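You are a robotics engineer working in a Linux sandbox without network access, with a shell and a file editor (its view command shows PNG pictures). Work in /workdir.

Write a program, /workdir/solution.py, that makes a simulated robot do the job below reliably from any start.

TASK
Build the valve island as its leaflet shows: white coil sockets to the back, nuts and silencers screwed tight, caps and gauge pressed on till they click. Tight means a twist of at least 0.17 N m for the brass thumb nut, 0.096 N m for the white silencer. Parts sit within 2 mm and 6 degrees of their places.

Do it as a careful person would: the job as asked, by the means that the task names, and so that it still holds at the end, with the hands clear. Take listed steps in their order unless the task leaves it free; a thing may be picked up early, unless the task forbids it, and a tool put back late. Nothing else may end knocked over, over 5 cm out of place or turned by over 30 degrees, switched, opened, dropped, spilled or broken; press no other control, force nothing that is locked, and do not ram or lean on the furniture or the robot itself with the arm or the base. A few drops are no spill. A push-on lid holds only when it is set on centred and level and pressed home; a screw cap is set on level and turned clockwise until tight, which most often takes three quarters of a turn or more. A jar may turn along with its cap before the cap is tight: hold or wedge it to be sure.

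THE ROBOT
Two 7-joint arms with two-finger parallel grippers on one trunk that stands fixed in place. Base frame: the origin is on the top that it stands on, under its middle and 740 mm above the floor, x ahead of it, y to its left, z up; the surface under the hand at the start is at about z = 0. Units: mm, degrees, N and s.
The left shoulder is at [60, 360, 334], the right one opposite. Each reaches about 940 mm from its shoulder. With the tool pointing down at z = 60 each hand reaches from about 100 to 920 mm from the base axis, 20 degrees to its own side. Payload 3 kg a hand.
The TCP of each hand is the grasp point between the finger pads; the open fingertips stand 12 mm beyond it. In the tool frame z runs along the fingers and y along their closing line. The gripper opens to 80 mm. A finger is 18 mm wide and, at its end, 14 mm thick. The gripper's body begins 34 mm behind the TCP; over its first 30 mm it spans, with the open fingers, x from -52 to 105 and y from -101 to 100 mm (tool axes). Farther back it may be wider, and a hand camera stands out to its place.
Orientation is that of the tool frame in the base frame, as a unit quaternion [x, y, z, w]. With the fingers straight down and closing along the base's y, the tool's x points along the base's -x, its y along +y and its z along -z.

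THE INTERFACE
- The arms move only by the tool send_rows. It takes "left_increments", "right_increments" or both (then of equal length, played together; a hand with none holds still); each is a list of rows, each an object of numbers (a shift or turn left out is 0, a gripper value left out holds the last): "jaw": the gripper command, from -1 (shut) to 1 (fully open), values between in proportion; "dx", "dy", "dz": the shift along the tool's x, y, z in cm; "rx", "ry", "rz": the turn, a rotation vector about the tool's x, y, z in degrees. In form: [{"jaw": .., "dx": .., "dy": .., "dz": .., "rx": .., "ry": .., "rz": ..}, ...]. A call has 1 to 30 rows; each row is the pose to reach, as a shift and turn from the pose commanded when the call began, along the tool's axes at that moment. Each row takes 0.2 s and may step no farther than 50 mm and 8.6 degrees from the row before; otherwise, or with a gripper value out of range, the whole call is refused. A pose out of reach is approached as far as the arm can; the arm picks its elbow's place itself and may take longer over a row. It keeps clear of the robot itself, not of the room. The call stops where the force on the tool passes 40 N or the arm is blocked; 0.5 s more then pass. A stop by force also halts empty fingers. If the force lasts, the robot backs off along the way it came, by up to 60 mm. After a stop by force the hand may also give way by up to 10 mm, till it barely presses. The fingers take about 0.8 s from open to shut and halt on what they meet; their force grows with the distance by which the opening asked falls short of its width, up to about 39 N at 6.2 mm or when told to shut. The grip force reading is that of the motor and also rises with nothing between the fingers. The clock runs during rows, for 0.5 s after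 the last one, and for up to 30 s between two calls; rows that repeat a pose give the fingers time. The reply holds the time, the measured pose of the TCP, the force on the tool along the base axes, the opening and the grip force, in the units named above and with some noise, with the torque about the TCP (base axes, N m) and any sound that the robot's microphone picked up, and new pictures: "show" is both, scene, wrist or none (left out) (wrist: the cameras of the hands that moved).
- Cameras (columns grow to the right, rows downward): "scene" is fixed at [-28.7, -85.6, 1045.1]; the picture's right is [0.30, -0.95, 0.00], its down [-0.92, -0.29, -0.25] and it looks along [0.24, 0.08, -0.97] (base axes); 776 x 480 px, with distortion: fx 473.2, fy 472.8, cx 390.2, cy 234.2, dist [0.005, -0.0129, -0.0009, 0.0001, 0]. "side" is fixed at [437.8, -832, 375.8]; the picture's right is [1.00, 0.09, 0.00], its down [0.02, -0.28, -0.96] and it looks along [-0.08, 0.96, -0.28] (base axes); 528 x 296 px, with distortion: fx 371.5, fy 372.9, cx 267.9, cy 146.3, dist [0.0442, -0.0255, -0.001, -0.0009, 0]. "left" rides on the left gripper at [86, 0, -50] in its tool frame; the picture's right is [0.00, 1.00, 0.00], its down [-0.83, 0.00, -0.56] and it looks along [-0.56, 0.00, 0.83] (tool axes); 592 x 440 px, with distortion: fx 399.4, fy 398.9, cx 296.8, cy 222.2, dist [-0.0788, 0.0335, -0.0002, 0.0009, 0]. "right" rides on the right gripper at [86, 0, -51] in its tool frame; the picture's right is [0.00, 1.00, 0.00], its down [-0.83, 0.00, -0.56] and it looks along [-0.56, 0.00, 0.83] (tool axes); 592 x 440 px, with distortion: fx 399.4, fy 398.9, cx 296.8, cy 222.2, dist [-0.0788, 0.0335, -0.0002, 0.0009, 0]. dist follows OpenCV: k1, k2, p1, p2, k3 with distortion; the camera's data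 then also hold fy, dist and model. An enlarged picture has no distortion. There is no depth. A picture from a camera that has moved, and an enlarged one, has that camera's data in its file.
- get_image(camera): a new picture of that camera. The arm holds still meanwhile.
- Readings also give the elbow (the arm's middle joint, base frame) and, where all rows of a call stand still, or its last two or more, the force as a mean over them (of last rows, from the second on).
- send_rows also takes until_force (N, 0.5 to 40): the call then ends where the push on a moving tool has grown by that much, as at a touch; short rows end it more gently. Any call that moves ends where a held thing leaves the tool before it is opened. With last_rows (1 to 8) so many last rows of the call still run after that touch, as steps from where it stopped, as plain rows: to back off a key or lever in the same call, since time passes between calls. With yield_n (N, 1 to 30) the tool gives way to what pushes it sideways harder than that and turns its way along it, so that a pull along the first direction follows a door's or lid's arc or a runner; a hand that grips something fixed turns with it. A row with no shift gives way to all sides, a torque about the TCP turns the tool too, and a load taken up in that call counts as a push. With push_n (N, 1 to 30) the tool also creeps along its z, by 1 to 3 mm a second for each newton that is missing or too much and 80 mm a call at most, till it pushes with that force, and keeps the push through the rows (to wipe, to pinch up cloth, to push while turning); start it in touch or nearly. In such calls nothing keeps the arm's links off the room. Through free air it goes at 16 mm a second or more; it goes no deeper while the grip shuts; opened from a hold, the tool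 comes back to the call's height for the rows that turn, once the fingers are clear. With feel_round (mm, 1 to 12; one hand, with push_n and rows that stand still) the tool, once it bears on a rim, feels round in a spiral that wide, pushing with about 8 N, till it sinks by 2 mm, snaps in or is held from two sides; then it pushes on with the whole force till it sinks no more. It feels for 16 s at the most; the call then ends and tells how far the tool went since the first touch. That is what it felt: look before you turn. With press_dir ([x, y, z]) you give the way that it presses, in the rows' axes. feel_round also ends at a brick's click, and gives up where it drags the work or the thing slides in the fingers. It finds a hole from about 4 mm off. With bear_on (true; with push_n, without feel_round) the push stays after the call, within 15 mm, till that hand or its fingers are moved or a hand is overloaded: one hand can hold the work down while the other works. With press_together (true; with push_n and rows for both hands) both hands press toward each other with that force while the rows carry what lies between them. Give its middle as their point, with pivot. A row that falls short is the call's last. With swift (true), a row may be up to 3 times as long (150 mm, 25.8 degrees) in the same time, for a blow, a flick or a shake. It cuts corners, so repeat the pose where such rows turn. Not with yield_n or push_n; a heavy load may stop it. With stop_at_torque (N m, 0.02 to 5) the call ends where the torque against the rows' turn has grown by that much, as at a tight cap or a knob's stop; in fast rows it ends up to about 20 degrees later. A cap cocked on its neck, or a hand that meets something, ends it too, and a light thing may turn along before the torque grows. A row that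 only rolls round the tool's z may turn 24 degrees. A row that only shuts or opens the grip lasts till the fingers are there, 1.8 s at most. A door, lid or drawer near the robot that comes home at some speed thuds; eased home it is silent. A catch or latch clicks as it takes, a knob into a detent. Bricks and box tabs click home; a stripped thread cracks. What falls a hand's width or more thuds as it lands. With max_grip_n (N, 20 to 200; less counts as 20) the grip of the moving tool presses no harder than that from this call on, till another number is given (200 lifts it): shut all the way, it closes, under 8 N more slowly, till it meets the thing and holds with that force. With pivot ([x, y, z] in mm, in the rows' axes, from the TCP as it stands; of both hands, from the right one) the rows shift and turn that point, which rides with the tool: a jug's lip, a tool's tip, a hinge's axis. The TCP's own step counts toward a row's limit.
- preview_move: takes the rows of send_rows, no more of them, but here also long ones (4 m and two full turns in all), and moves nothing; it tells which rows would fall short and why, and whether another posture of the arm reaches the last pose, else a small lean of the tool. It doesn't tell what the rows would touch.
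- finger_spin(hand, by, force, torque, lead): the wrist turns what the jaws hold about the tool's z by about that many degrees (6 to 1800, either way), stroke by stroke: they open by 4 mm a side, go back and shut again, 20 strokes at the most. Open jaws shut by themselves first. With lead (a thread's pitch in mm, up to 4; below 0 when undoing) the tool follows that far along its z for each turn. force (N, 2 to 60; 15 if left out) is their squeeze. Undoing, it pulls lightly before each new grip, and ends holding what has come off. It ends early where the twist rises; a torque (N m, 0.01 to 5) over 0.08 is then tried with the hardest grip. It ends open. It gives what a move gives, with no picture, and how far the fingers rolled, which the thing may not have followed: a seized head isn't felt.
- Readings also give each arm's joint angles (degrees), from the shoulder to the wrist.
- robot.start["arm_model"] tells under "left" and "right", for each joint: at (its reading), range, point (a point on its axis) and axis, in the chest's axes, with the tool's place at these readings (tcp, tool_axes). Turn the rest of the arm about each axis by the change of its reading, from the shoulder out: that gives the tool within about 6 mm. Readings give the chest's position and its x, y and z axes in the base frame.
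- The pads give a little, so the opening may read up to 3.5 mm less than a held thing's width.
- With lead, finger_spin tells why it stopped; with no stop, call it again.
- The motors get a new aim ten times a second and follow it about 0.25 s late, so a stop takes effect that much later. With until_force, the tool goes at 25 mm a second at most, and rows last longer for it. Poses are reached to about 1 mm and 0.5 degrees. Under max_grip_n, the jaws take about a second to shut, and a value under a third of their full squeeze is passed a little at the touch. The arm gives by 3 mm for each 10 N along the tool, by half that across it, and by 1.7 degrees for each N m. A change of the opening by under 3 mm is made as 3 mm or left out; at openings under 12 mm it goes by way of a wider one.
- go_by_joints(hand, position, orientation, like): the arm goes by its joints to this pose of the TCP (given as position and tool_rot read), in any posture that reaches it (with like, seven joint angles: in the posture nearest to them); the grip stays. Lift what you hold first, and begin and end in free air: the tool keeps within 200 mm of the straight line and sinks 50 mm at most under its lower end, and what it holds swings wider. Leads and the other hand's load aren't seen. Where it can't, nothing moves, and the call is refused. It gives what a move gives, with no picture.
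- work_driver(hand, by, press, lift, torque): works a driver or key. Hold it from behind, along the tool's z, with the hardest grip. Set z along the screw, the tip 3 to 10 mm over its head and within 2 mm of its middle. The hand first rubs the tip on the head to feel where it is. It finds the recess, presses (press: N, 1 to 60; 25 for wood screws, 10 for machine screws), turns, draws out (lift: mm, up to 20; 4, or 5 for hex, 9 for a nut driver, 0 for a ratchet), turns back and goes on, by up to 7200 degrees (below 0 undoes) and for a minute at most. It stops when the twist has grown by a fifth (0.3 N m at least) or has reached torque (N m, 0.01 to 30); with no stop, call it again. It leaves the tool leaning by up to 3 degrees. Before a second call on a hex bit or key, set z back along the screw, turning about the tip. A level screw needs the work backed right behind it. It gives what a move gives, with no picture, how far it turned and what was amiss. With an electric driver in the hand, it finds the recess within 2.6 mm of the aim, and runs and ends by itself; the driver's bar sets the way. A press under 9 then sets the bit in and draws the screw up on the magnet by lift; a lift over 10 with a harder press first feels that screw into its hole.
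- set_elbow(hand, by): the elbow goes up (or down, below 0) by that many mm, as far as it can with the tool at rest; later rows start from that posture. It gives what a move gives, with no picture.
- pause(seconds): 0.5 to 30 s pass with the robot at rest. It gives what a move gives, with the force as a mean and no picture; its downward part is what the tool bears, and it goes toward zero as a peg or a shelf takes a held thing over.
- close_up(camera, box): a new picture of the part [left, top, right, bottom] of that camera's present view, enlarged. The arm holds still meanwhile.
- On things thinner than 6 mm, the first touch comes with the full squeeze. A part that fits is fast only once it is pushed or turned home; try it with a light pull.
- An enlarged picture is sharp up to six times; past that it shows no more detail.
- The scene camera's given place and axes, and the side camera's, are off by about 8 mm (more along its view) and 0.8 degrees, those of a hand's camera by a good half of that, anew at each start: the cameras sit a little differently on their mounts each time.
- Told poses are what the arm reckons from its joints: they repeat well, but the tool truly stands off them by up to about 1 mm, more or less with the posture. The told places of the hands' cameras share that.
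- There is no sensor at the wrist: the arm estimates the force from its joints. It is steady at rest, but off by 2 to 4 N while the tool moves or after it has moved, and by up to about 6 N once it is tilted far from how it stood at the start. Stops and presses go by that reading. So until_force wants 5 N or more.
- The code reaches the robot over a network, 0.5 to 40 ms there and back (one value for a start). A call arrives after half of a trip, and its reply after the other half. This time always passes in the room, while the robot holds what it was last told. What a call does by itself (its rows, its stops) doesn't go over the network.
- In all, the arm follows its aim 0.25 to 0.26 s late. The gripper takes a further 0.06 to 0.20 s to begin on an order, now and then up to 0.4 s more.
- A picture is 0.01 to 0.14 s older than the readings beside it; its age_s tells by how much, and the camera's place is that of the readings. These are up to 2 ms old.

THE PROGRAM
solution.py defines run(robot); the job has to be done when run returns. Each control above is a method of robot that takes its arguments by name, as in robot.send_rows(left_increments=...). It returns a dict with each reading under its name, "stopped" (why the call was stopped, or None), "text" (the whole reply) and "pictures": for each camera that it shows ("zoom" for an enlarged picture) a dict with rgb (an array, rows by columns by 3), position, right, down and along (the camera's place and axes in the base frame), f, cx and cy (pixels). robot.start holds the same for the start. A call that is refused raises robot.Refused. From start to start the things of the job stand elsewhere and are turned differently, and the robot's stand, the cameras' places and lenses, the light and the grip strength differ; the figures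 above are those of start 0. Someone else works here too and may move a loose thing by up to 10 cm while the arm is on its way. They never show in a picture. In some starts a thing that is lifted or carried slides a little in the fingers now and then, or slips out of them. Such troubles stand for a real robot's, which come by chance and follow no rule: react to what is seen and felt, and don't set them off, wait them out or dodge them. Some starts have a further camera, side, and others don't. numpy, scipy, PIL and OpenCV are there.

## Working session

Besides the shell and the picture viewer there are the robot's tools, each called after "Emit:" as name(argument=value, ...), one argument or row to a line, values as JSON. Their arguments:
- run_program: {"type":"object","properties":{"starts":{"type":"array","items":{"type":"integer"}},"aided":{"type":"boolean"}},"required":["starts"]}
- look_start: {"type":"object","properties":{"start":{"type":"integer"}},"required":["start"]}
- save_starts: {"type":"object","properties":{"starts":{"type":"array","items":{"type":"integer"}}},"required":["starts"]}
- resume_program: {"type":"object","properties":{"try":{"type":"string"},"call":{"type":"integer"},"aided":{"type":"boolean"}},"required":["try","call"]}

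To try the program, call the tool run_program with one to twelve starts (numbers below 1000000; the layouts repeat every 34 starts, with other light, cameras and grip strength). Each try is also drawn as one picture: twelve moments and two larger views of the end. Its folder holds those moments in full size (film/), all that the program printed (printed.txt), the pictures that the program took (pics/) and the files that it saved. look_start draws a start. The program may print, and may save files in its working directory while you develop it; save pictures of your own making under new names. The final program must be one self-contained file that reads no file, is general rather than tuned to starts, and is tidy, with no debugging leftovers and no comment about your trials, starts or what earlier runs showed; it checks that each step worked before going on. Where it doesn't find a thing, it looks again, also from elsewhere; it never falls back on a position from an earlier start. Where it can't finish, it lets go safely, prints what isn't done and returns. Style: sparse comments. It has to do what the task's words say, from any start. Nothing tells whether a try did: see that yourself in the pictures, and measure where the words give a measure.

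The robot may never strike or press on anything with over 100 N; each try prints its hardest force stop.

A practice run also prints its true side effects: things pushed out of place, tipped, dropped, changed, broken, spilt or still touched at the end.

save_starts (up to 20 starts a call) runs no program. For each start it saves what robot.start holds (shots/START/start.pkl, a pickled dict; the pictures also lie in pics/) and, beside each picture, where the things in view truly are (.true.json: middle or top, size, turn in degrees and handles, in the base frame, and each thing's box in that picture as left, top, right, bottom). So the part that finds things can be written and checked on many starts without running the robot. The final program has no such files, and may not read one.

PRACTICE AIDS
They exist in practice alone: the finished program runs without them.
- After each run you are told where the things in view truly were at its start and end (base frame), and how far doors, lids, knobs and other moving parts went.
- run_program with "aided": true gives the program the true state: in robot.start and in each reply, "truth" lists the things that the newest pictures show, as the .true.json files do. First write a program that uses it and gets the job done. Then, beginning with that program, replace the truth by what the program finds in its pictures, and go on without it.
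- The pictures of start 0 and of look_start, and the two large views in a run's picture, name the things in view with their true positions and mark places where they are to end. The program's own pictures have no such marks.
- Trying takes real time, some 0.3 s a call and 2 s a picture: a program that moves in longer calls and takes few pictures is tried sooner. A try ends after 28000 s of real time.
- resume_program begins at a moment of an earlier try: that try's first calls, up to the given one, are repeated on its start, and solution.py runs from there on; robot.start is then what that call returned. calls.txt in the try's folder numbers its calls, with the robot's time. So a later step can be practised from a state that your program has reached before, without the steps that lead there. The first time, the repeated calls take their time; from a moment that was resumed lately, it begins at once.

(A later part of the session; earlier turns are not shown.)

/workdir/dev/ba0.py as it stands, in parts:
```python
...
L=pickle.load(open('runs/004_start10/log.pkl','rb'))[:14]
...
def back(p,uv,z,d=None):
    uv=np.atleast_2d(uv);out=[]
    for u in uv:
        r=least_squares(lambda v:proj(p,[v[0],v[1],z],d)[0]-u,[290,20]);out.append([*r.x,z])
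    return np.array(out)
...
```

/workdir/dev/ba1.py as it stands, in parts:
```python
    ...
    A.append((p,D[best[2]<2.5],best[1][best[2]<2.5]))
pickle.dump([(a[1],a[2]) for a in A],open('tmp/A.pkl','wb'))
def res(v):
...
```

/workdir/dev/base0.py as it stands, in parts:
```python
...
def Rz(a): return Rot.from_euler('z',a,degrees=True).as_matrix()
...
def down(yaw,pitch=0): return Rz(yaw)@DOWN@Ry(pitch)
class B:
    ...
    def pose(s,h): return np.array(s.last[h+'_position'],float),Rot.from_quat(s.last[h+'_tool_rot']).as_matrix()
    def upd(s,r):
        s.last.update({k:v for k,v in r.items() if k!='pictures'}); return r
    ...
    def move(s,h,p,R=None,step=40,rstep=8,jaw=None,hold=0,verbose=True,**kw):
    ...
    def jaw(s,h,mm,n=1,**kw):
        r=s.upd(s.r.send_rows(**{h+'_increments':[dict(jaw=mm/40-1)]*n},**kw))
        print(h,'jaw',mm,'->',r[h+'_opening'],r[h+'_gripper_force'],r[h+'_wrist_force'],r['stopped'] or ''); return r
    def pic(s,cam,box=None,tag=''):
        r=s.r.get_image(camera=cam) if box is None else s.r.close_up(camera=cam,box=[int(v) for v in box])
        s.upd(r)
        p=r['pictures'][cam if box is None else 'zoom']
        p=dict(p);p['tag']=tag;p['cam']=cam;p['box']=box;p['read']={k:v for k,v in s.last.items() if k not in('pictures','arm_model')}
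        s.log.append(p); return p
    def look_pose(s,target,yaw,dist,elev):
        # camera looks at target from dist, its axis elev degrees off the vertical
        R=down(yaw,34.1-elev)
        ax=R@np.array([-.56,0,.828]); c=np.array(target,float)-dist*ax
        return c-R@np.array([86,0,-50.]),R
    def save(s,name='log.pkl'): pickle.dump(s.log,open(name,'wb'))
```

```bash
cd /workdir; cat > dev/ortho.py <<'EOF'
import sys;sys.path.insert(0,'dev')
import pickle,numpy as np,cv2,json,glob
from scipy.spatial.transform import Rotation as Rot
def proj(p,X):
    C=np.array(p['position']);R=np.array([p['right'],p['down'],p['along']])
    Y=(X-C)@R.T
    x=Y[...,:2]/Y[...,2:]
    if 'dist' in p:
        k1,k2,p1,p2,k3=p['dist'];r2=(x**2).sum(-1);a,b=x[...,0],x[...,1]
        g=1+k1*r2+k2*r2**2
        x=np.stack([a*g+2*p1*a*b+p2*(r2+2*a*a),b*g+p1*(r2+2*b*b)+2*p2*a*b],-1)
    return x*np.array([p['f'],p.get('fy',p['f'])])+[p['cx'],p['cy']]
def ortho(p,z=15,res=3,xr=(750,-150),yr=(950,-650)):
    xs=np.arange(xr[0],xr[1],-res);ys=np.arange(yr[0],yr[1],-res)
    X=np.stack([*np.meshgrid(xs,ys,indexing='ij'),np.full((len(xs),len(ys)),z)],-1).astype(float)
    uv=proj(p,X).astype(np.float32)
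    return cv2.remap(p['rgb'],uv[...,0],uv[...,1],cv2.INTER_LINEAR)[:,:,::-1].copy()
if __name__=='__main__':
  ims=[]
  for s in range(34):
    d=pickle.load(open(f'shots/{s}/start.pkl','rb'))
    o=ortho(d['pictures']['scene'],res=4)
    px=lambda x,y:(int((950-y)/4),int((750-x)/4))
    for y,c in((360,(0,0,255)),(-360,(255,0,0))):
        for r in(270,780): cv2.circle(o,px(60,y),r//4,c,1)
    for t in json.load(open(f'shots/{s}/pics/000_scene.true.json'))['things']:
        cv2.circle(o,px(*t['centre'][:2]),1,(0,255,255),-1)
    cv2.putText(o,str(s),(5,20),0,.7,(0,255,0),2);ims.append(o)
  ims+=[ims[0]*0]*2
  for k in range(2):
    S=ims[k*20:k*20+20]
    cv2.imwrite(f'tmp/o{k}.png',np.vstack([np.hstack(S[i:i+4]) for i in range(0,len(S),4)]))
EOF
python3 dev/ortho.py
```

```text
(no output)
```

View /workdir/tmp/o0.png

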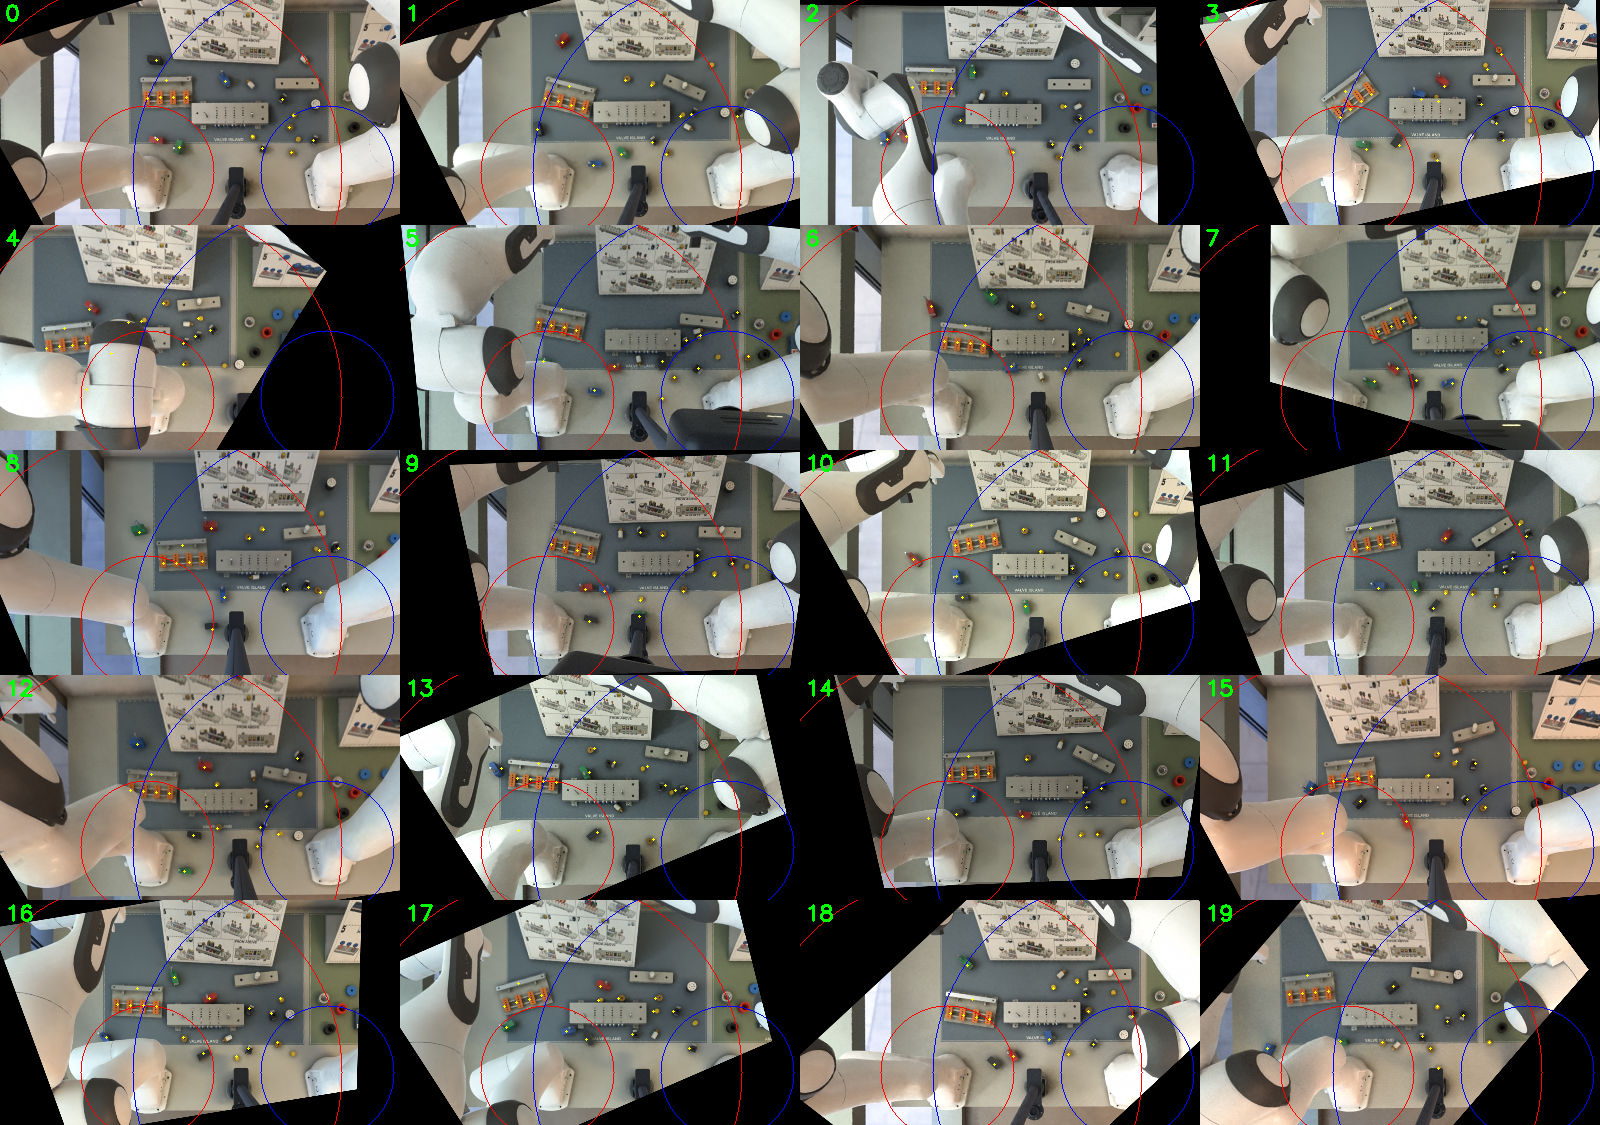

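View /workdir/tmp/o1.png

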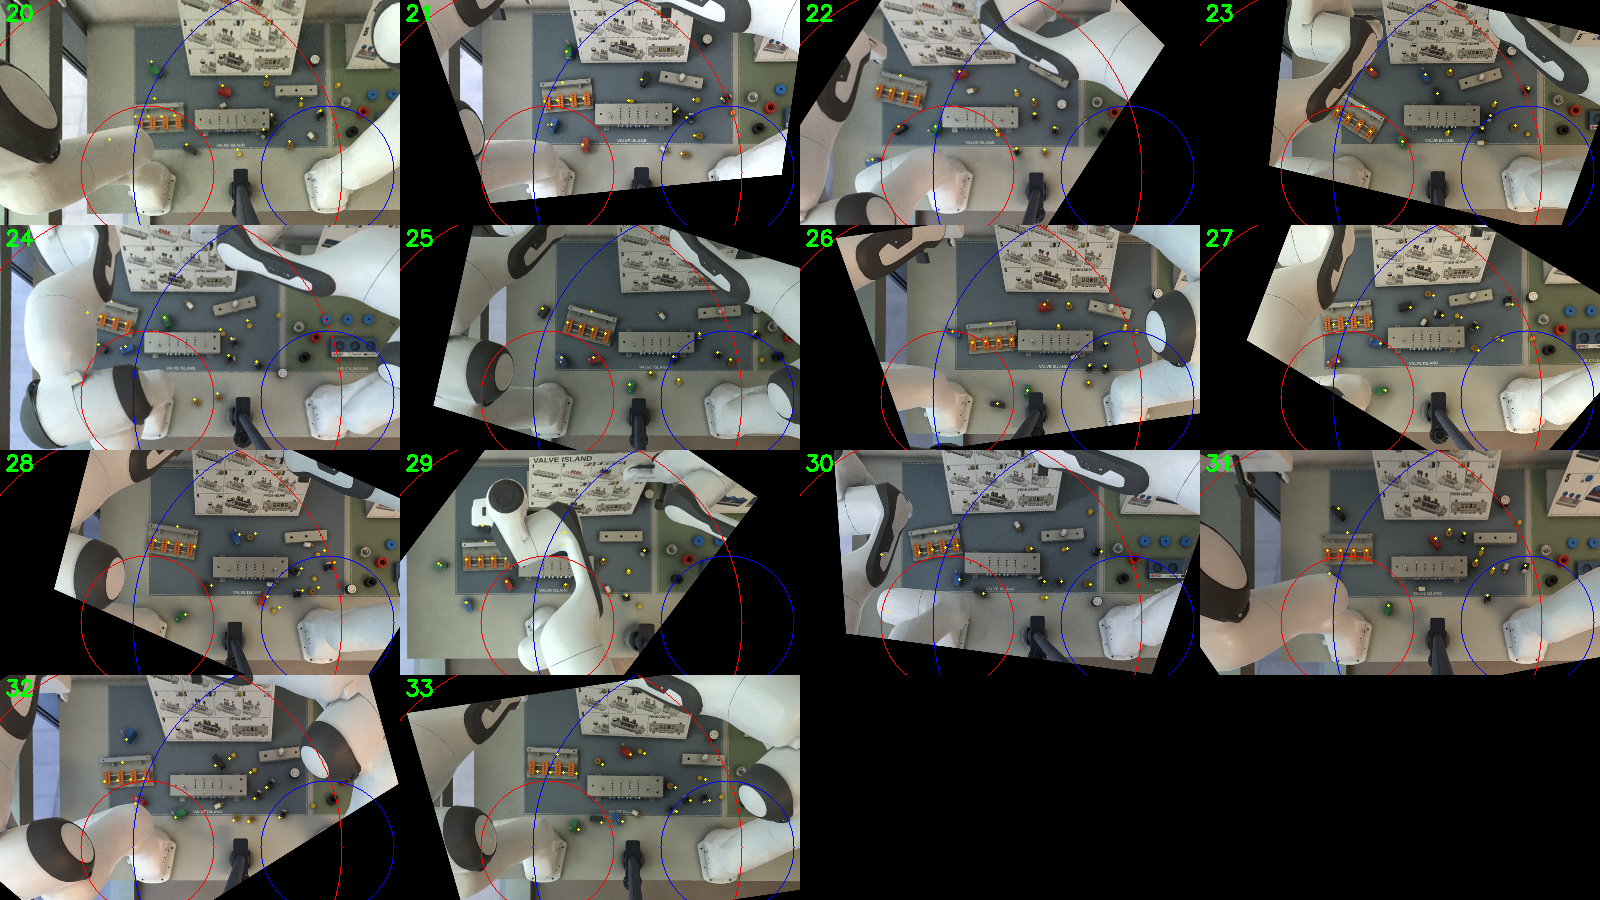

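```bash
cd /workdir; cat > dev/ba2.py <<'EOF'
import sys;sys.path.insert(0,'dev')
from ba0 import *
from ortho import proj as pj
A=pickle.load(open('tmp/A.pkl','rb'))
Z=L[1::2]
def grid(v): 
    x,y,z,a,pu,pv=v
    G=np.array([[j*pv,i*pu,0] for i in(-1.5,-.5,.5,1.5) for j in(-1,0,1)])
    return G@Rot.from_euler('z',a,degrees=True).as_matrix().T+[x,y,z]
A[1]=(A[1][0],A[1][1]+1)
def res(v):
    G=grid([*v[:4],34,9]);return np.concatenate([(proj(p,G[i],v[4:])-D).ravel() for p,(D,i) in zip(Z,A)])
r=least_squares(res,[293,29,28,0]+[0]*6,loss='soft_l1');print(r.x,np.sqrt((r.fun**2).mean()))
M=r.x[:3];RM=Rot.from_euler('z',r.x[3]-90,degrees=True).as_matrix();d=r.x[4:]
def P(p,X): return proj(p,np.atleast_2d(X)@RM.T+M,d)
if __name__=='__main__':
  res_=.2
  us=np.arange(-160,170,res_);vs=np.arange(62,-62,-res_)
  X=np.stack([*np.meshgrid(us,vs),np.zeros((len(vs),len(us)))],-1).reshape(-1,3)
  out=[]
  for k in(0,1,10):
    uv=P(L[k],X).reshape(len(vs),len(us),2).astype(np.float32)
    o=cv2.remap(L[k]['rgb'],uv[...,0],uv[...,1],cv2.INTER_CUBIC)[:,:,::-1].copy()
    for u in range(-160,170,10):
        x=int((u+160)/res_);cv2.line(o,(x,0),(x,14),(0,255,255));cv2.putText(o,str(u),(x-10,28),0,.4,(0,255,255))
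    for v in range(-60,61,10):
        y=int((62-v)/res_);cv2.line(o,(0,y),(14,y),(0,255,255));cv2.putText(o,str(v),(16,y+4),0,.4,(0,255,255))
    out.append(o)
  cv2.imwrite('tmp/a.png',np.vstack(out[:2]))
EOF
python3 dev/ba2.py
```

```text
[293.037  29.633  28.688  -0.246  -2.875  -8.875  -7.57   -0.616   0.5     0.45 ] 0.22320205354649011
```

View /workdir/tmp/a.png

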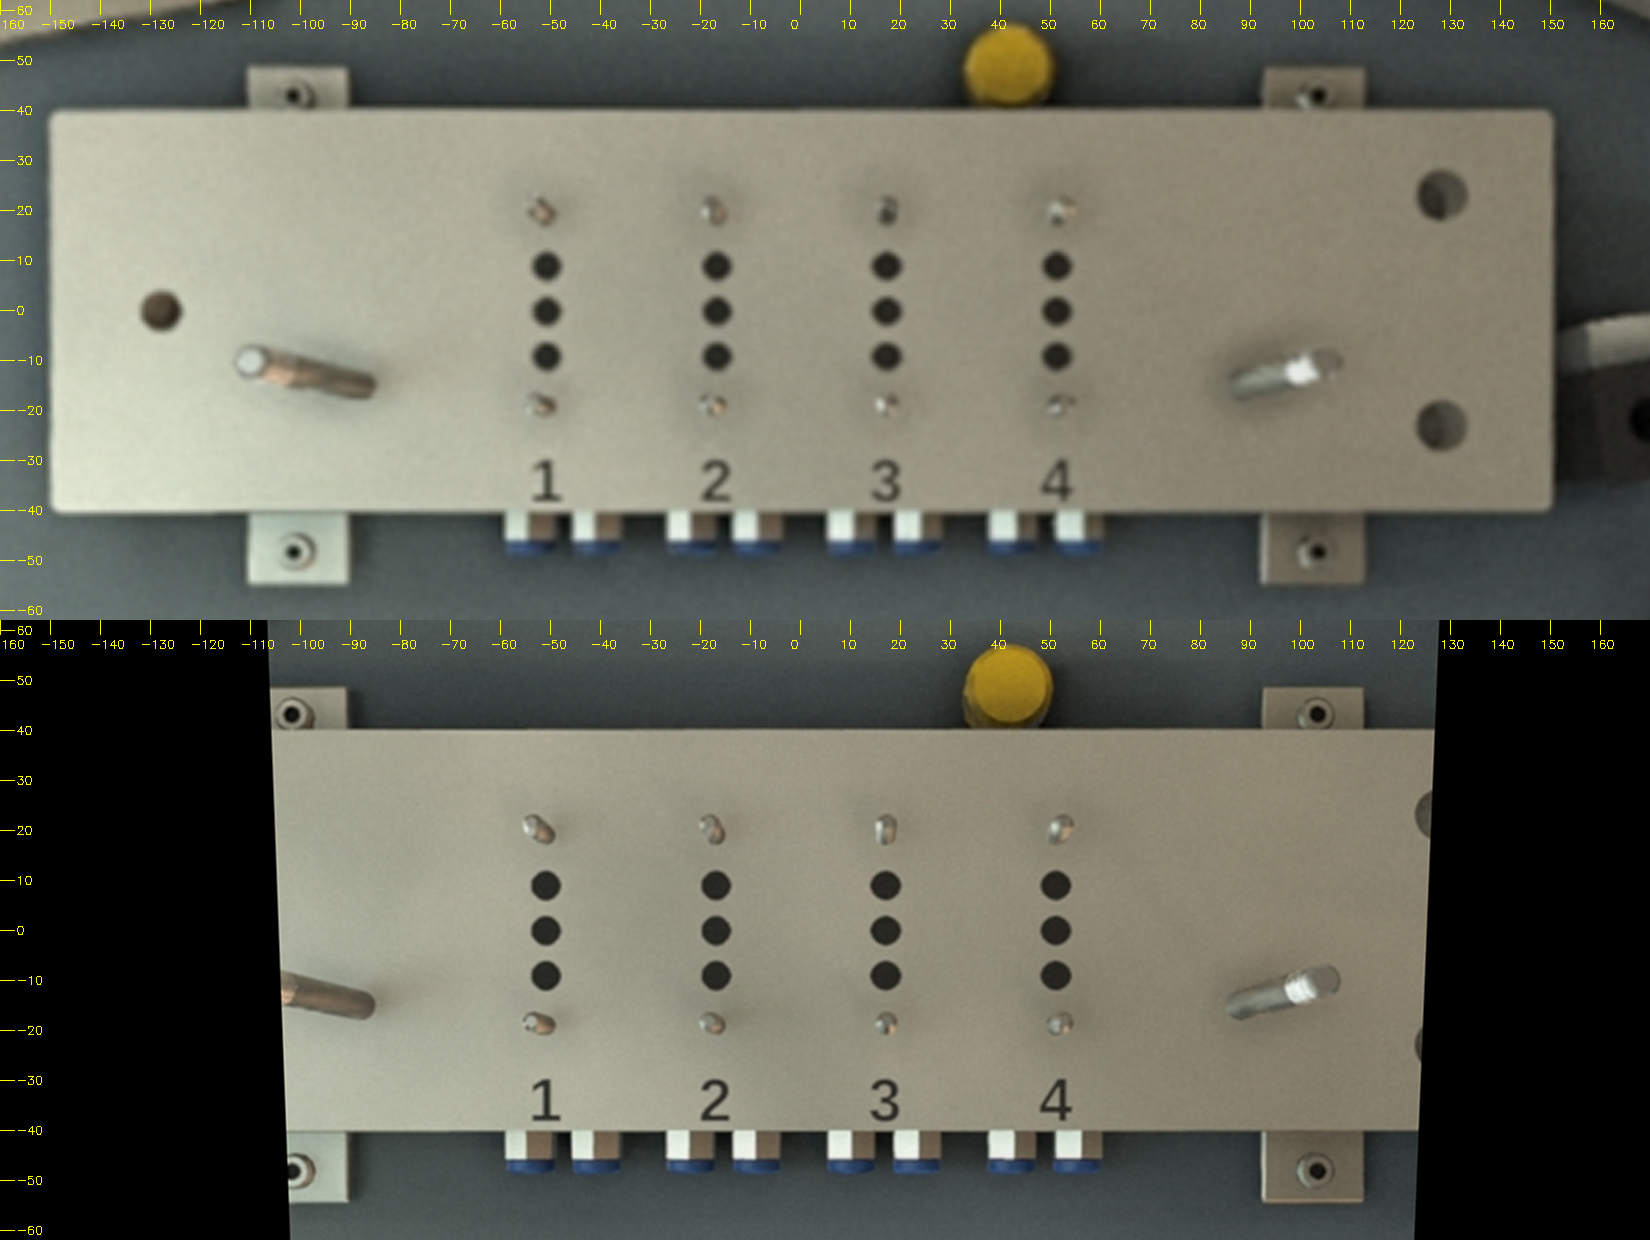

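```bash
cd /workdir
cat dev/base0.py - > solution.py <<'EOF'
def px(p,X):
    Y=np.array([p['right'],p['down'],p['along']])@(np.array(X,float)-p['position']);return Y[:2]/Y[2]*p['f']+[p['cx'],p['cy']],Y[2]
def zoom_at(b,cam,X,wmm,tag=''):
    p=b.r.start['pictures'][cam];u,z=px(p,X);H,W=p['rgb'].shape[:2]
    w=max(wmm*p['f']/z,W/6)/2;h=w*H/W
    u=np.clip(u,[w,h],[W-w,H-h]);t=time.time()
    r=b.pic(cam,(u[0]-w,u[1]-h,u[0]+w,u[1]+h),tag);print('pic',cam,tag,round(time.time()-t,1))
def wpic(b,h,box=None,tag=''):
    t=time.time();b.pic(h,box,tag);print('pic',h,tag,round(time.time()-t,1))
def fine(b,h,p,R=None):
    R=b.cmd[h][1] if R is None else R
    b.move(h,p,R,hold=2,verbose=False)
    for i in range(2):
        q,Q=b.pose(h);e=q-p
        if np.abs(e).max()<.15:break
        b.cmd[h]=(q,b.cmd[h][1]);b.move(h,p,R,hold=2,verbose=False)
    print('fine',b.pose(h)[0]-p,Rot.from_matrix(b.pose(h)[1]@R.T).as_rotvec(degrees=True),b.last[h+'_joint angles'])
def go(b,h,p,R,z=170,jaw=None):
    q=b.cmd[h][0]
    if q[2]<z:b.move(h,[q[0],q[1],z],step=25,verbose=False)
    b.move(h,[p[0],p[1],max(z,p[2])],R,jaw=jaw,verbose=False)
def pick(b,h,xy,z,yaw,op):
    go(b,h,[*xy,z],down(yaw),jaw=op/40-1)
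    fine(b,h,[*xy,z+45]);b.move(h,[*xy,z],step=8,hold=2)
    b.jaw(h,0);b.move(h,[*xy,z+30],step=8,hold=2)
def truth(b,name): return [t for t in b.r.start['truth'] if t['name']==name]
def expA(b):
    h='right';S=np.array([400,-400,250.])
    go(b,h,S,down(0),250);zoom_at(b,'side',S+[0,0,110],620,'hand0');zoom_at(b,'side',S+[-25,0,30],230,'hand0z')
    b.move(h,S,down(90),jaw=-.4,hold=3);zoom_at(b,'side',S+[0,0,110],620,'hand90');zoom_at(b,'side',S+[0,0,10],130,'hand90z')
    zoom_at(b,'side',[0,0,130],600,'pillar');zoom_at(b,'side',[570,0,130],560,'leaflet')
    zoom_at(b,'side',[400,-200,20],130,'holder');zoom_at(b,'side',[510,-230,20],130,'gauge')
    for name,k,z,dy,op in[('solenoid coil',2,28,0,55),('brass thumb nut',1,14,0,45),('yellow coil cap',1,14,0,35),('green valve',0,38,0,70)]:
        t=truth(b,name)[k];yaw=(t['yaw']+dy)%180 if name in('solenoid coil','green valve') else 0
        pick(b,h,t['centre'][:2],z,yaw,op)
        go(b,h,S,down(yaw),200)
        S2=np.array([400,-500,300.])
        b.move(h,S2,down(90));zoom_at(b,'side',S2,100,name+' side');wpic(b,h,(148,220,444,440),name)
        b.move(h,S2,down(90,60));zoom_at(b,'side',S2,100,name+' under')
        b.move(h,S,down(90))
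        go(b,h,[*t['centre'][:2],z],down(yaw),200);b.move(h,[*t['centre'][:2],z+10]);b.move(h,[*t['centre'][:2],z+.3],step=3,hold=1);b.jaw(h,op)
def seat(b,h,p,dz,f=6):
    r=b.move(h,np.array(p)-[0,0,dz],step=1.2,until_force=f);print(r['text'].split('\n')[-3:])
    r=b.upd(b.r.pause(seconds=.5));print('   at',b.pose(h)[0]-p,r[h+'_wrist_force'],r[h+'_wrist_torque'])
def short(r,h): return [l for l in r['text'].split('\n') if not l.startswith(('chest','left' if h=='right' else 'right',h+'_joint',h+'_elbow'))]
def expB(b):
    h='right';M=np.array([293.,29.65,28.7]);W=lambda u,v,z:M+[v,-u,z]
    # seal to station 2
    t=truth(b,'orange seal plate')[3];yaw=t['yaw']%180
    pick(b,h,t['centre'][:2],26,yaw,66);wpic(b,h,None,'seal held')
    go(b,h,W(-17,0,30),down(90));fine(b,h,W(-17,0,30));wpic(b,h,None,'seal hover')
    seat(b,h,W(-17,0,12.3),0);b.jaw(h,60);b.move(h,W(-17,0,60),step=10);wpic(b,h,None,'seal placed')
    t=truth(b,'green valve')[0];yaw=t['yaw']%180
    pick(b,h,t['centre'][:2],38,yaw,70)
    go(b,h,W(-17,0,55),down(90));fine(b,h,W(-17,0,55));wpic(b,h,None,'valve hover')
    seat(b,h,W(-17,0,42.5),2);b.jaw(h,60);b.move(h,W(-17,0,100),step=10);wpic(b,h,None,'valve placed')
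    # silencer from the holder
    p=b.r.start['pictures']['scene']
    for name,xy,z in[('sil',SIL,55),('gauge',GAU,30)]:
        go(b,h,[*xy,z],down(0),jaw=1);b.move(h,[*xy,z+50]);wpic(b,h,None,name)
        b.move(h,[*xy,z+50],down(90));wpic(b,h,None,name)
    wpic(b,'scene',None,'end')
def expC(b):
    for h,T,yaw in[('right',[400,-250,0],0),('right',[150,-100,0],60),('left',[400,400,0],0),('left',[150,600,0],0)]:
        p,R=b.look_pose(T,yaw,520,10 if T[0]>300 else 25)
        go(b,h,p,R,400);b.move(h,p,R,hold=1);wpic(b,h,None,'survey')
    wpic(b,'scene',None,'end')
SIL=(392,-137);GAU=(500,-238)
def run(robot):
    import os;b=B(robot);s=int(os.getcwd().split('start')[-1]);print(time.strftime('%X'))
    try:
        if s in(10,44):b.move('left',[300,560,330],down(0))
        {44:expA,10:expB}.get(s,expC)(b)
    finally:
        b.save();print(time.strftime('%X'))
EOF
python3 - <<'EOF'
import sys;sys.path.insert(0,'dev')
from ba2 import *
print(back(L[0],[[78,350]],60,d),back(L[0],[[92,336]],22,d),back(L[2],[[1218-1184,388]],35,d))
EOF
```

```text
[293.037  29.633  28.688  -0.246  -2.875  -8.875  -7.57   -0.616   0.5     0.45 ] 0.22320205354649011
[[ 375.377 -139.65    60.   ]] [[ 379.991 -148.813   22.   ]] [[ 477.486 -244.083   35.   ]]
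```

```bash
cd /workdir; python3 - <<'EOF'
s=open('solution.py').read()
s=s.replace("SIL=(392,-137);GAU=(500,-238)","SIL=(378,-146);GAU=(478,-245)")
s=s.replace("b.move(h,[*xy,z+50],down(90));wpic(b,h,None,name)","b.move(h,[*xy,z+50],down(90 if name=='sil' else 35));wpic(b,h,None,name)")
open('solution.py','w').write(s)
EOF
```

```text
(no output)
```

Emit:
run_program(
  starts=[10,44,22,5],
  aided=true,
)

```text
start 10: the program ran to its end; ended at 70 s after 52 calls; force stops 0; side effects: none; picture: runs/005_start10/film.png
truly, at the start (base frame, mm): orange seal plate middle [368.0, 327.0, 17.0], turned -80.0 degrees; orange seal plate middle [377.0, 276.0, 17.0], turned -80.0 degrees; orange seal plate middle [386.0, 225.0, 17.0], turned -80.0 degrees; orange seal plate middle [395.0, 174.0, 17.0], turned -80.0 degrees; blue valve middle [244.0, 323.0, 35.0], turned 105.0 degrees; red valve middle [314.0, 496.0, 35.0], turned -49.0 degrees; green valve middle [124.0, 47.0, 35.0], turned -80.0 degrees; black blanking block middle [161.0, 301.0, 16.0], turned -175.0 degrees; clamp bar middle [450.0, 263.0, 18.0], turned -80.0 degrees; solenoid coil middle [276.0, -140.0, 14.0], turned -82.0 degrees; solenoid coil middle [223.0, -170.0, 14.0], turned -130.0 degrees; solenoid coil middle [344.0, -322.0, 14.0], turned -55.0 degrees; brass thumb nut middle [431.0, 55.0, 8.0], turned 86.0 degrees; brass thumb nut middle [250.0, -320.0, 8.0], turned 137.0 degrees; yellow coil cap middle [346.0, -13.0, 7.0], turned -47.0 degrees; yellow coil cap middle [259.0, -273.0, 7.0], turned -180.0 degrees
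truly, at the end (base frame, mm): orange seal plate middle [368.0, 327.0, 17.0], turned -80.0 degrees; orange seal plate middle [377.0, 276.0, 17.0], turned -80.0 degrees; orange seal plate middle [386.0, 225.0, 17.0], turned -80.0 degrees; orange seal plate middle [293.0, 47.0, 31.0], turned -90.0 degrees; blue valve middle [244.0, 323.0, 35.0], turned 105.0 degrees; red valve middle [314.0, 496.0, 35.0], turned -49.0 degrees; green valve middle [290.0, 47.0, 73.0], turned -90.0 degrees; black blanking block middle [161.0, 301.0, 16.0], turned -175.0 degrees; clamp bar middle [450.0, 263.0, 18.0], turned -80.0 degrees; solenoid coil middle [276.0, -140.0, 14.0], turned -82.0 degrees; solenoid coil middle [223.0, -170.0, 14.0], turned -130.0 degrees; solenoid coil middle [344.0, -322.0, 14.0], turned -55.0 degrees; brass thumb nut middle [431.0, 55.0, 8.0], turned 86.0 degrees; brass thumb nut middle [250.0, -320.0, 8.0], turned 137.0 degrees; yellow coil cap middle [346.0, -13.0, 7.0], turned -47.0 degrees; yellow coil cap middle [259.0, -273.0, 7.0], turned -180.0 degrees
0, 0.0], [0.0, 1.0, 0.0], [0.0, 0.0, 1.0]]']
   at [0.2  0.25 0.9 ] [0.3, -0.1, 0.2] [-0.08, -0.02, 0.07]
right jaw 60 -> 60.0 0.0 [0.4, 0.1, 0.2] 
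right t 29.9 to [293.    46.65  88.7 ] err [-0.7  -0.25  0.5 ] [0.08 0.08 0.16] F [-0.8, -0.7, -1.7] op 60.0 0.1 q [32.2, 16.1, 25.4, 142.9, -17.2, 23.6, -17.6] 
pic right seal placed 1.0
fine [-0.5 -0.2  0.3] [ 0.09 -0.07 -0.1 ] [40.5, 11.9, 36.0, 153.0, -22.4, 18.5, -2.6]
right t 38.4 to [124.  47.  38.] err [ 0.2 -0.8 10.2] [ 0.09 -0.07 -0.1 ] F [-0.8, -0.4, 0.8] op 69.9 0.1 q [47.9, 18.8, 26.0, 150.8, -34.4, 14.5, 6.3] 
right jaw 0 -> 8.4 42.0 [-0.6, -0.6, 0.1] 
right t 41.5 to [124.  47.  68.] err [-0.2 -0.8 10.4] [ 0.09 -0.07 -0.1 ] F [-0.9, 0.2, -2.1] op 8.4 42.2 q [41.3, 12.9, 34.7, 152.8, -24.5, 17.9, -1.1] 
fine [1.   1.35 4.5 ] [0.16 0.32 0.08] [28.0, 17.2, 29.0, 142.3, -19.7, 23.8, -16.0]
pic right valve hover 1.9
right t 49.7 to [293.    46.65  69.2 ] err [ 1.9   1.75 19.1 ] [0.16 0.49 0.16] F [-1.1, -0.5, 4.1] op 8.4 41.5 q [27.9, 17.3, 29.1, 142.1, -19.5, 24.0, -16.3] stopped in row 3 (right hand): the force on the tool changed by as much as was asked; the commanded pose now lies on the row's line, as far along as the tool got
['chest position: [0.0, 0.0, 334.1]', 'chest axes: [[1.0, 0.0, 0.0], [0.0, 1.0, 0.0], [0.0, 0.0, 1.0]]', "stopped in row 3 (right hand): the force on the tool changed by as much as was asked; the commanded pose now lies on the row's line, as far along as the tool got"]
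   at [ 1.9   1.85 17.1 ] [-1.2, -0.7, 4.0] [0.02, -0.06, 0.09]
right jaw 60 -> 59.7 0.0 [-0.7, -0.3, 1.2] 
right t 54.5 to [293.    46.65 128.7 ] err [-0.1  -0.35 -0.7 ] [0. 0. 0.] F [-1.0, -0.6, -1.5] op 59.7 0.2 q [24.1, 10.1, 34.5, 143.5, -10.8, 28.7, -22.4] 
pic right valve placed 1.9
right t 59.5 to [ 378. -146.  105.] err [-0.4 -0.2 -0.2] [-0.11  0.   -0.11] F [-0.7, -0.5, 0.3] op 79.4 0.3 q [4.2, 1.8, 29.2, 159.3, -3.0, 19.1, 36.2] 
pic right sil 14.7
right t 62.4 to [ 378. -146.  105.] err [-0.8 -0.1 -0.5] [ 0.16 -0.    0.16] F [0.2, -0.1, -0.5] op 79.4 0.1 q [1.2, 1.9, 32.1, 159.4, -2.7, 18.8, -54.4] 
pic right sil 13.8
right t 67.9 to [ 478. -245.   80.] err [-1.  -0.4 -0.4] [ 0.   -0.11 -0.11] F [-0.1, -0.4, -0.1] op 79.4 0.1 q [-16.0, 14.0, 27.7, 149.3, -19.8, 19.2, 29.9] 
pic right gauge 0.9
right t 69.5 to [ 478. -245.   80.] err [-1.1 -0.7 -0.5] [ 0.03 -0.11  0.02] F [-1.3, -1.4, -0.5] op 79.4 0.0 q [-22.6, 15.0, 33.3, 148.9, -24.4, 20.0, -2.1] 
pic right gauge 15.5
pic scene end 1.7
11:58:11

start 44: the program ran to its end; ended at 119 s after 90 calls; force stops 0; side effects: none; picture: runs/005_start44/film.png
truly, at the start (base frame, mm): orange seal plate middle [368.0, 327.0, 17.0], turned -80.0 degrees; orange seal plate middle [377.0, 276.0, 17.0], turned -80.0 degrees; orange seal plate middle [386.0, 225.0, 17.0], turned -80.0 degrees; orange seal plate middle [395.0, 174.0, 17.0], turned -80.0 degrees; blue valve middle [244.0, 323.0, 35.0], turned 105.0 degrees; red valve middle [314.0, 496.0, 35.0], turned -49.0 degrees; green valve middle [124.0, 47.0, 35.0], turned -80.0 degrees; black blanking block middle [161.0, 301.0, 16.0], turned -175.0 degrees; clamp bar middle [450.0, 263.0, 18.0], turned -80.0 degrees; solenoid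 coil middle [276.0, -140.0, 14.0], turned -82.0 degrees; solenoid coil middle [223.0, -170.0, 14.0], turned -130.0 degrees; solenoid coil middle [344.0, -322.0, 14.0], turned -55.0 degrees; brass thumb nut middle [431.0, 55.0, 8.0], turned 86.0 degrees; brass thumb nut middle [250.0, -320.0, 8.0], turned 137.0 degrees; yellow coil cap middle [346.0, -13.0, 7.0], turned -47.0 degrees; yellow coil cap middle [259.0, -273.0, 7.0], turned -180.0 degrees
truly, at the end (base frame, mm): orange seal plate middle [368.0, 327.0, 17.0], turned -80.0 degrees; orange seal plate middle [377.0, 276.0, 17.0], turned -80.0 degrees; orange seal plate middle [386.0, 225.0, 17.0], turned -80.0 degrees; orange seal plate middle [395.0, 174.0, 17.0], turned -80.0 degrees; blue valve middle [244.0, 323.0, 35.0], turned 105.0 degrees; red valve middle [314.0, 496.0, 35.0], turned -49.0 degrees; green valve middle [124.0, 47.0, 35.0], turned -80.0 degrees; black blanking block middle [161.0, 301.0, 16.0], turned -175.0 degrees; clamp bar middle [450.0, 263.0, 18.0], turned -80.0 degrees; solenoid coil middle [276.0, -140.0, 14.0], turned -82.0 degrees; solenoid coil middle [223.0, -170.0, 14.0], turned -130.0 degrees; solenoid coil middle [344.0, -322.0, 14.0], turned -55.0 degrees; brass thumb nut middle [431.0, 55.0, 8.0], turned 86.0 degrees; brass thumb nut middle [250.0, -320.0, 8.0], turned 137.0 degrees; yellow coil cap middle [346.0, -13.0, 7.0], turned -47.0 degrees; yellow coil cap middle [259.0, -273.0, 7.0], turned -180.0 degrees
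r [  3.7 -20.3 240.1] [ 0.24  0.61 66.01] F [0.4, 1.6, -1.2] op 0.0 18.1 q [-34.3, -92.3, 45.9, 171.0, 46.2, 99.0, -93.7] 
right t 77.2 to [ 400. -500.  300.] err [129.8 244.3 237.8] [-0.09  0.6  66.21] F [0.0, 1.0, -1.8] op 0.0 18.5 q [-49.9, -21.9, 49.8, 101.5, 16.2, 93.5, -157.6] 
pic side yellow coil cap side 0.6
pic right yellow coil cap 1.0
right t 79.4 to [ 400. -500.  300.] err [129.9 244.3 237.9] [ 0.2   0.57 65.73] F [1.2, 1.3, -2.8] op 0.0 18.7 q [-43.1, -58.4, 50.8, 142.4, 23.1, 27.0, -159.0] 
pic side yellow coil cap under 1.2
right t 81.5 to [ 400. -400.  250.] err [ 38.  184.2 239. ] [ 0.09  0.6  66.1 ] F [-1.0, 2.1, -0.7] op 0.0 18.6 q [-35.6, -39.4, 40.0, 121.7, 23.8, 91.0, -158.5] 
right t 86.0 to [ 259. -273.   24.] err [  3.7 -20.4 240.4] [ 0.24  0.61 65.92] F [0.4, 1.9, -0.7] op 0.0 18.9 q [-30.2, -90.5, 48.2, 173.7, 48.1, 95.2, -91.5] 
right t 87.5 to [ 259.  -273.    14.3] err [  4.  -19.8 240.2] [ 0.24  0.36 65.92] F [0.7, 1.4, -0.3] op 0.0 19.3 q [-35.9, -98.3, 54.0, 173.8, 54.7, 102.3, -96.8] 
right jaw 35 -> 35.0 0.0 [0.7, 1.5, -0.3] 
fine [-279.5  342.3   -2.5] [-0.14  0.59 66.1 ] [-43.3, -87.0, 103.3, 53.0, 79.9, 81.7, -81.3]
right t 103.9 to [124.  47.  38.] err [-279.   343.    34.8] [ 0.3   0.54 65.99] F [-0.1, 1.3, -0.9] op 70.0 0.2 q [-43.4, -87.5, 103.8, 53.1, 80.2, 80.7, -81.3] 
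right jaw 0 -> 0.0 21.0 [0.4, 1.1, -0.8] 
right t 106.9 to [124.  47.  68.] err [-278.6  342.8   34.5] [ 0.3   0.54 65.99] F [-0.6, 1.3, -2.3] op 0.0 21.0 q [-42.7, -85.1, 102.8, 54.2, 79.1, 82.8, -81.7] 
right t 109.7 to [ 400. -500.  300.] err [-554.8  889.8 -127.8] [ 0.35  0.52 75.99] F [1.6, 1.2, -1.7] op 0.0 21.0 q [-42.7, -79.9, 100.5, 53.8, 76.3, 87.8, -81.2] 
pic side green valve side 0.6
pic right green valve 12.3
right t 110.5 to [ 400. -500.  300.] err [-554.3  890.  -127.7] [50.03 39.28 68.58] F [1.9, 1.0, -1.3] op 0.0 20.5 q [-43.2, -80.2, 100.2, 52.5, 75.5, 88.3, -80.5] 
pic side green valve under 0.6
right t 111.2 to [ 400. -400.  250.] err [-555.7  790.4  -76.2] [ 0.35  0.52 75.99] F [1.4, 2.8, -1.7] op 0.0 21.1 q [-42.9, -79.8, 100.5, 53.3, 76.2, 87.9, -81.0] 
right t 115.3 to [124.  47.  48.] err [-494.3  272.7   11.8] [ 0.56  0.48 70.24] F [1.0, 0.7, 0.8] op 0.0 21.5 q [-41.8, -95.7, 89.5, 26.6, 93.6, 84.6, -58.9] 
right t 117.0 to [124.   47.   38.3] err [-494.2  271.1   11.4] [ 0.56  0.48 70.24] F [1.2, 1.5, -0.9] op 0.0 20.8 q [-41.1, -96.3, 90.4, 27.7, 93.2, 83.8, -59.3] 
right jaw 70 -> 69.6 0.0 [1.2, 1.5, -0.9] 
11:58:56

start 22: the program ran to its end; ended at 14 s after 15 calls; force stops 0; side effects: none; picture: runs/005_start22/film.png
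truly, at the start (base frame, mm): orange seal plate middle [398.0, 640.0, 17.0], turned -103.0 degrees; orange seal plate middle [387.0, 589.0, 17.0], turned -103.0 degrees; orange seal plate middle [375.0, 539.0, 17.0], turned -103.0 degrees; orange seal plate middle [363.0, 488.0, 17.0], turned -103.0 degrees; blue valve middle [111.0, 659.0, 35.0], turned -156.0 degrees; red valve middle [465.0, 314.0, 35.0], turned 17.0 degrees; green valve middle [243.0, 409.0, 35.0], turned 59.0 degrees; black blanking block middle [245.0, 556.0, 16.0], turned 33.0 degrees; clamp bar middle [449.0, 548.0, 18.0], turned -103.0 degrees; solenoid coil middle [158.0, 86.0, 14.0], turned -56.0 degrees; solenoid coil middle [297.0, 14.0, 14.0], turned -89.0 degrees; solenoid coil middle [242.0, -69.0, 14.0], turned -116.0 degrees; brass thumb nut middle [354.0, 17.0, 8.0], turned 53.0 degrees; brass thumb nut middle [151.0, -29.0, 8.0], turned -82.0 degrees; yellow coil cap middle [228.0, 163.0, 7.0], turned -137.0 degrees; yellow coil cap middle [390.0, 88.0, 7.0], turned 98.0 degrees
truly, at the end (base frame, mm): orange seal plate middle [398.0, 640.0, 17.0], turned -103.0 degrees; orange seal plate middle [387.0, 589.0, 17.0], turned -103.0 degrees; orange seal plate middle [375.0, 539.0, 17.0], turned -103.0 degrees; orange seal plate middle [363.0, 488.0, 17.0], turned -103.0 degrees; blue valve middle [111.0, 659.0, 35.0], turned -156.0 degrees; red valve middle [465.0, 314.0, 35.0], turned 17.0 degrees; green valve middle [243.0, 409.0, 35.0], turned 59.0 degrees; black blanking block middle [245.0, 556.0, 16.0], turned 33.0 degrees; clamp bar middle [449.0, 548.0, 18.0], turned -103.0 degrees; solenoid coil middle [158.0, 86.0, 14.0], turned -56.0 degrees; solenoid coil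 middle [297.0, 14.0, 14.0], turned -89.0 degrees; solenoid coil middle [242.0, -69.0, 14.0], turned -116.0 degrees; brass thumb nut middle [354.0, 17.0, 8.0], turned 53.0 degrees; brass thumb nut middle [151.0, -29.0, 8.0], turned -82.0 degrees; yellow coil cap middle [228.0, 163.0, 7.0], turned -137.0 degrees; yellow coil cap middle [390.0, 88.0, 7.0], turned 98.0 degrees
11:56:17
right t 4.0 to [ 368.08 -250.    431.18] err [0.02 0.5  0.42] [-0.2  -0.2   0.16] F [-1.4, -0.1, -1.0] op 79.9 0.0 q [28.4, -26.9, -10.5, 128.4, 3.1, 100.8, 19.9] 
pic right survey 13.9
right t 7.1 to [  78.79 -223.35  408.22] err [ 0.71 -0.35 -0.22] [-0.15 -0.05 -0.02] F [0.6, -1.3, 0.6] op 79.9 0.3 q [55.6, -78.0, 10.8, 157.5, 10.6, 109.3, -0.2] 
pic right survey 14.9
left t 10.6 to [368.08 400.   431.18] err [-0.08  0.1   0.22] [0.   0.03 0.  ] F [-0.4, 0.7, 0.9] op 79.9 0.1 q [-16.5, -29.0, 8.6, 130.0, 0.2, 102.5, -9.7] 
pic left survey 17.9
left t 14.2 to [  7.57 600.   408.22] err [ 0.03 -0.3  -0.22] [ 0.01 -0.04  0.11] F [0.8, 1.0, -0.1] op 79.9 0.1 q [-33.1, -79.6, -32.6, 150.8, -40.4, 110.1, -50.9] 
pic left survey 13.8
pic scene end 1.5
11:57:28

start 5: the program ran to its end; ended at 15 s after 15 calls; force stops 0; side effects: none; picture: runs/005_start5/film.png
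truly, at the start (base frame, mm): orange seal plate middle [359.0, 396.0, 17.0], turned -101.0 degrees; orange seal plate middle [349.0, 345.0, 17.0], turned -101.0 degrees; orange seal plate middle [339.0, 294.0, 17.0], turned -101.0 degrees; orange seal plate middle [329.0, 243.0, 17.0], turned -101.0 degrees; blue valve middle [88.0, 171.0, 35.0], turned -7.0 degrees; red valve middle [184.0, 93.0, 35.0], turned -177.0 degrees; green valve middle [205.0, 375.0, 35.0], turned 175.0 degrees; black blanking block middle [204.0, -98.0, 16.0], turned 101.0 degrees; clamp bar middle [413.0, 306.0, 18.0], turned -101.0 degrees; solenoid coil middle [178.0, -242.0, 14.0], turned 144.0 degrees; solenoid coil middle [289.0, -195.0, 14.0], turned -65.0 degrees; solenoid coil middle [400.0, -399.0, 14.0], turned -152.0 degrees; brass thumb nut middle [142.0, -149.0, 8.0], turned -13.0 degrees; brass thumb nut middle [225.0, -444.0, 8.0], turned -93.0 degrees; yellow coil cap middle [58.0, -100.0, 7.0], turned 161.0 degrees; yellow coil cap middle [310.0, -251.0, 7.0], turned 84.0 degrees
truly, at the end (base frame, mm): orange seal plate middle [359.0, 396.0, 17.0], turned -101.0 degrees; orange seal plate middle [349.0, 345.0, 17.0], turned -101.0 degrees; orange seal plate middle [339.0, 294.0, 17.0], turned -101.0 degrees; orange seal plate middle [329.0, 243.0, 17.0], turned -101.0 degrees; blue valve middle [88.0, 171.0, 35.0], turned -7.0 degrees; red valve middle [184.0, 93.0, 35.0], turned -177.0 degrees; green valve middle [205.0, 375.0, 35.0], turned 175.0 degrees; black blanking block middle [204.0, -98.0, 16.0], turned 101.0 degrees; clamp bar middle [413.0, 306.0, 18.0], turned -101.0 degrees; solenoid coil middle [178.0, -242.0, 14.0], turned 144.0 degrees; solenoid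 coil middle [289.0, -195.0, 14.0], turned -65.0 degrees; solenoid coil middle [400.0, -399.0, 14.0], turned -152.0 degrees; brass thumb nut middle [142.0, -149.0, 8.0], turned -13.0 degrees; brass thumb nut middle [225.0, -444.0, 8.0], turned -93.0 degrees; yellow coil cap middle [58.0, -100.0, 7.0], turned 161.0 degrees; yellow coil cap middle [310.0, -251.0, 7.0], turned 84.0 degrees
11:53:45
right t 3.8 to [ 368.08 -250.    431.18] err [-0.08  0.    0.02] [-0.11  0.14  0.02] F [1.8, 1.5, -0.8] op 79.9 0.0 q [17.9, -26.2, -2.0, 128.2, 5.7, 101.3, 16.1] 
pic right survey 70.6
right t 7.1 to [  78.79 -223.35  408.22] err [-0.19 -0.75 -0.92] [ 0.22 -0.24 -0.08] F [1.5, 1.2, 0.6] op 79.9 0.1 q [47.7, -80.1, 14.5, 157.3, 13.4, 110.8, -6.9] 
pic right survey 42.8
left t 10.9 to [368.08 400.   431.18] err [ 0.52 -0.1  -0.18] [-0.18 -0.09  0.27] F [1.6, 0.8, 0.7] op 79.9 0.1 q [-4.0, -28.5, -1.4, 130.0, -2.6, 102.5, -4.9] 
pic left survey 22.4
left t 14.7 to [  7.57 600.   408.22] err [ 0.13 -0.4  -0.12] [ 0.1   0.08 -0.24] F [0.4, 1.8, 0.6] op 79.9 0.1 q [-22.9, -85.9, -34.3, 149.6, -43.9, 117.6, -43.7] 
pic left survey 13.7
pic scene end 1.4
11:56:25
```

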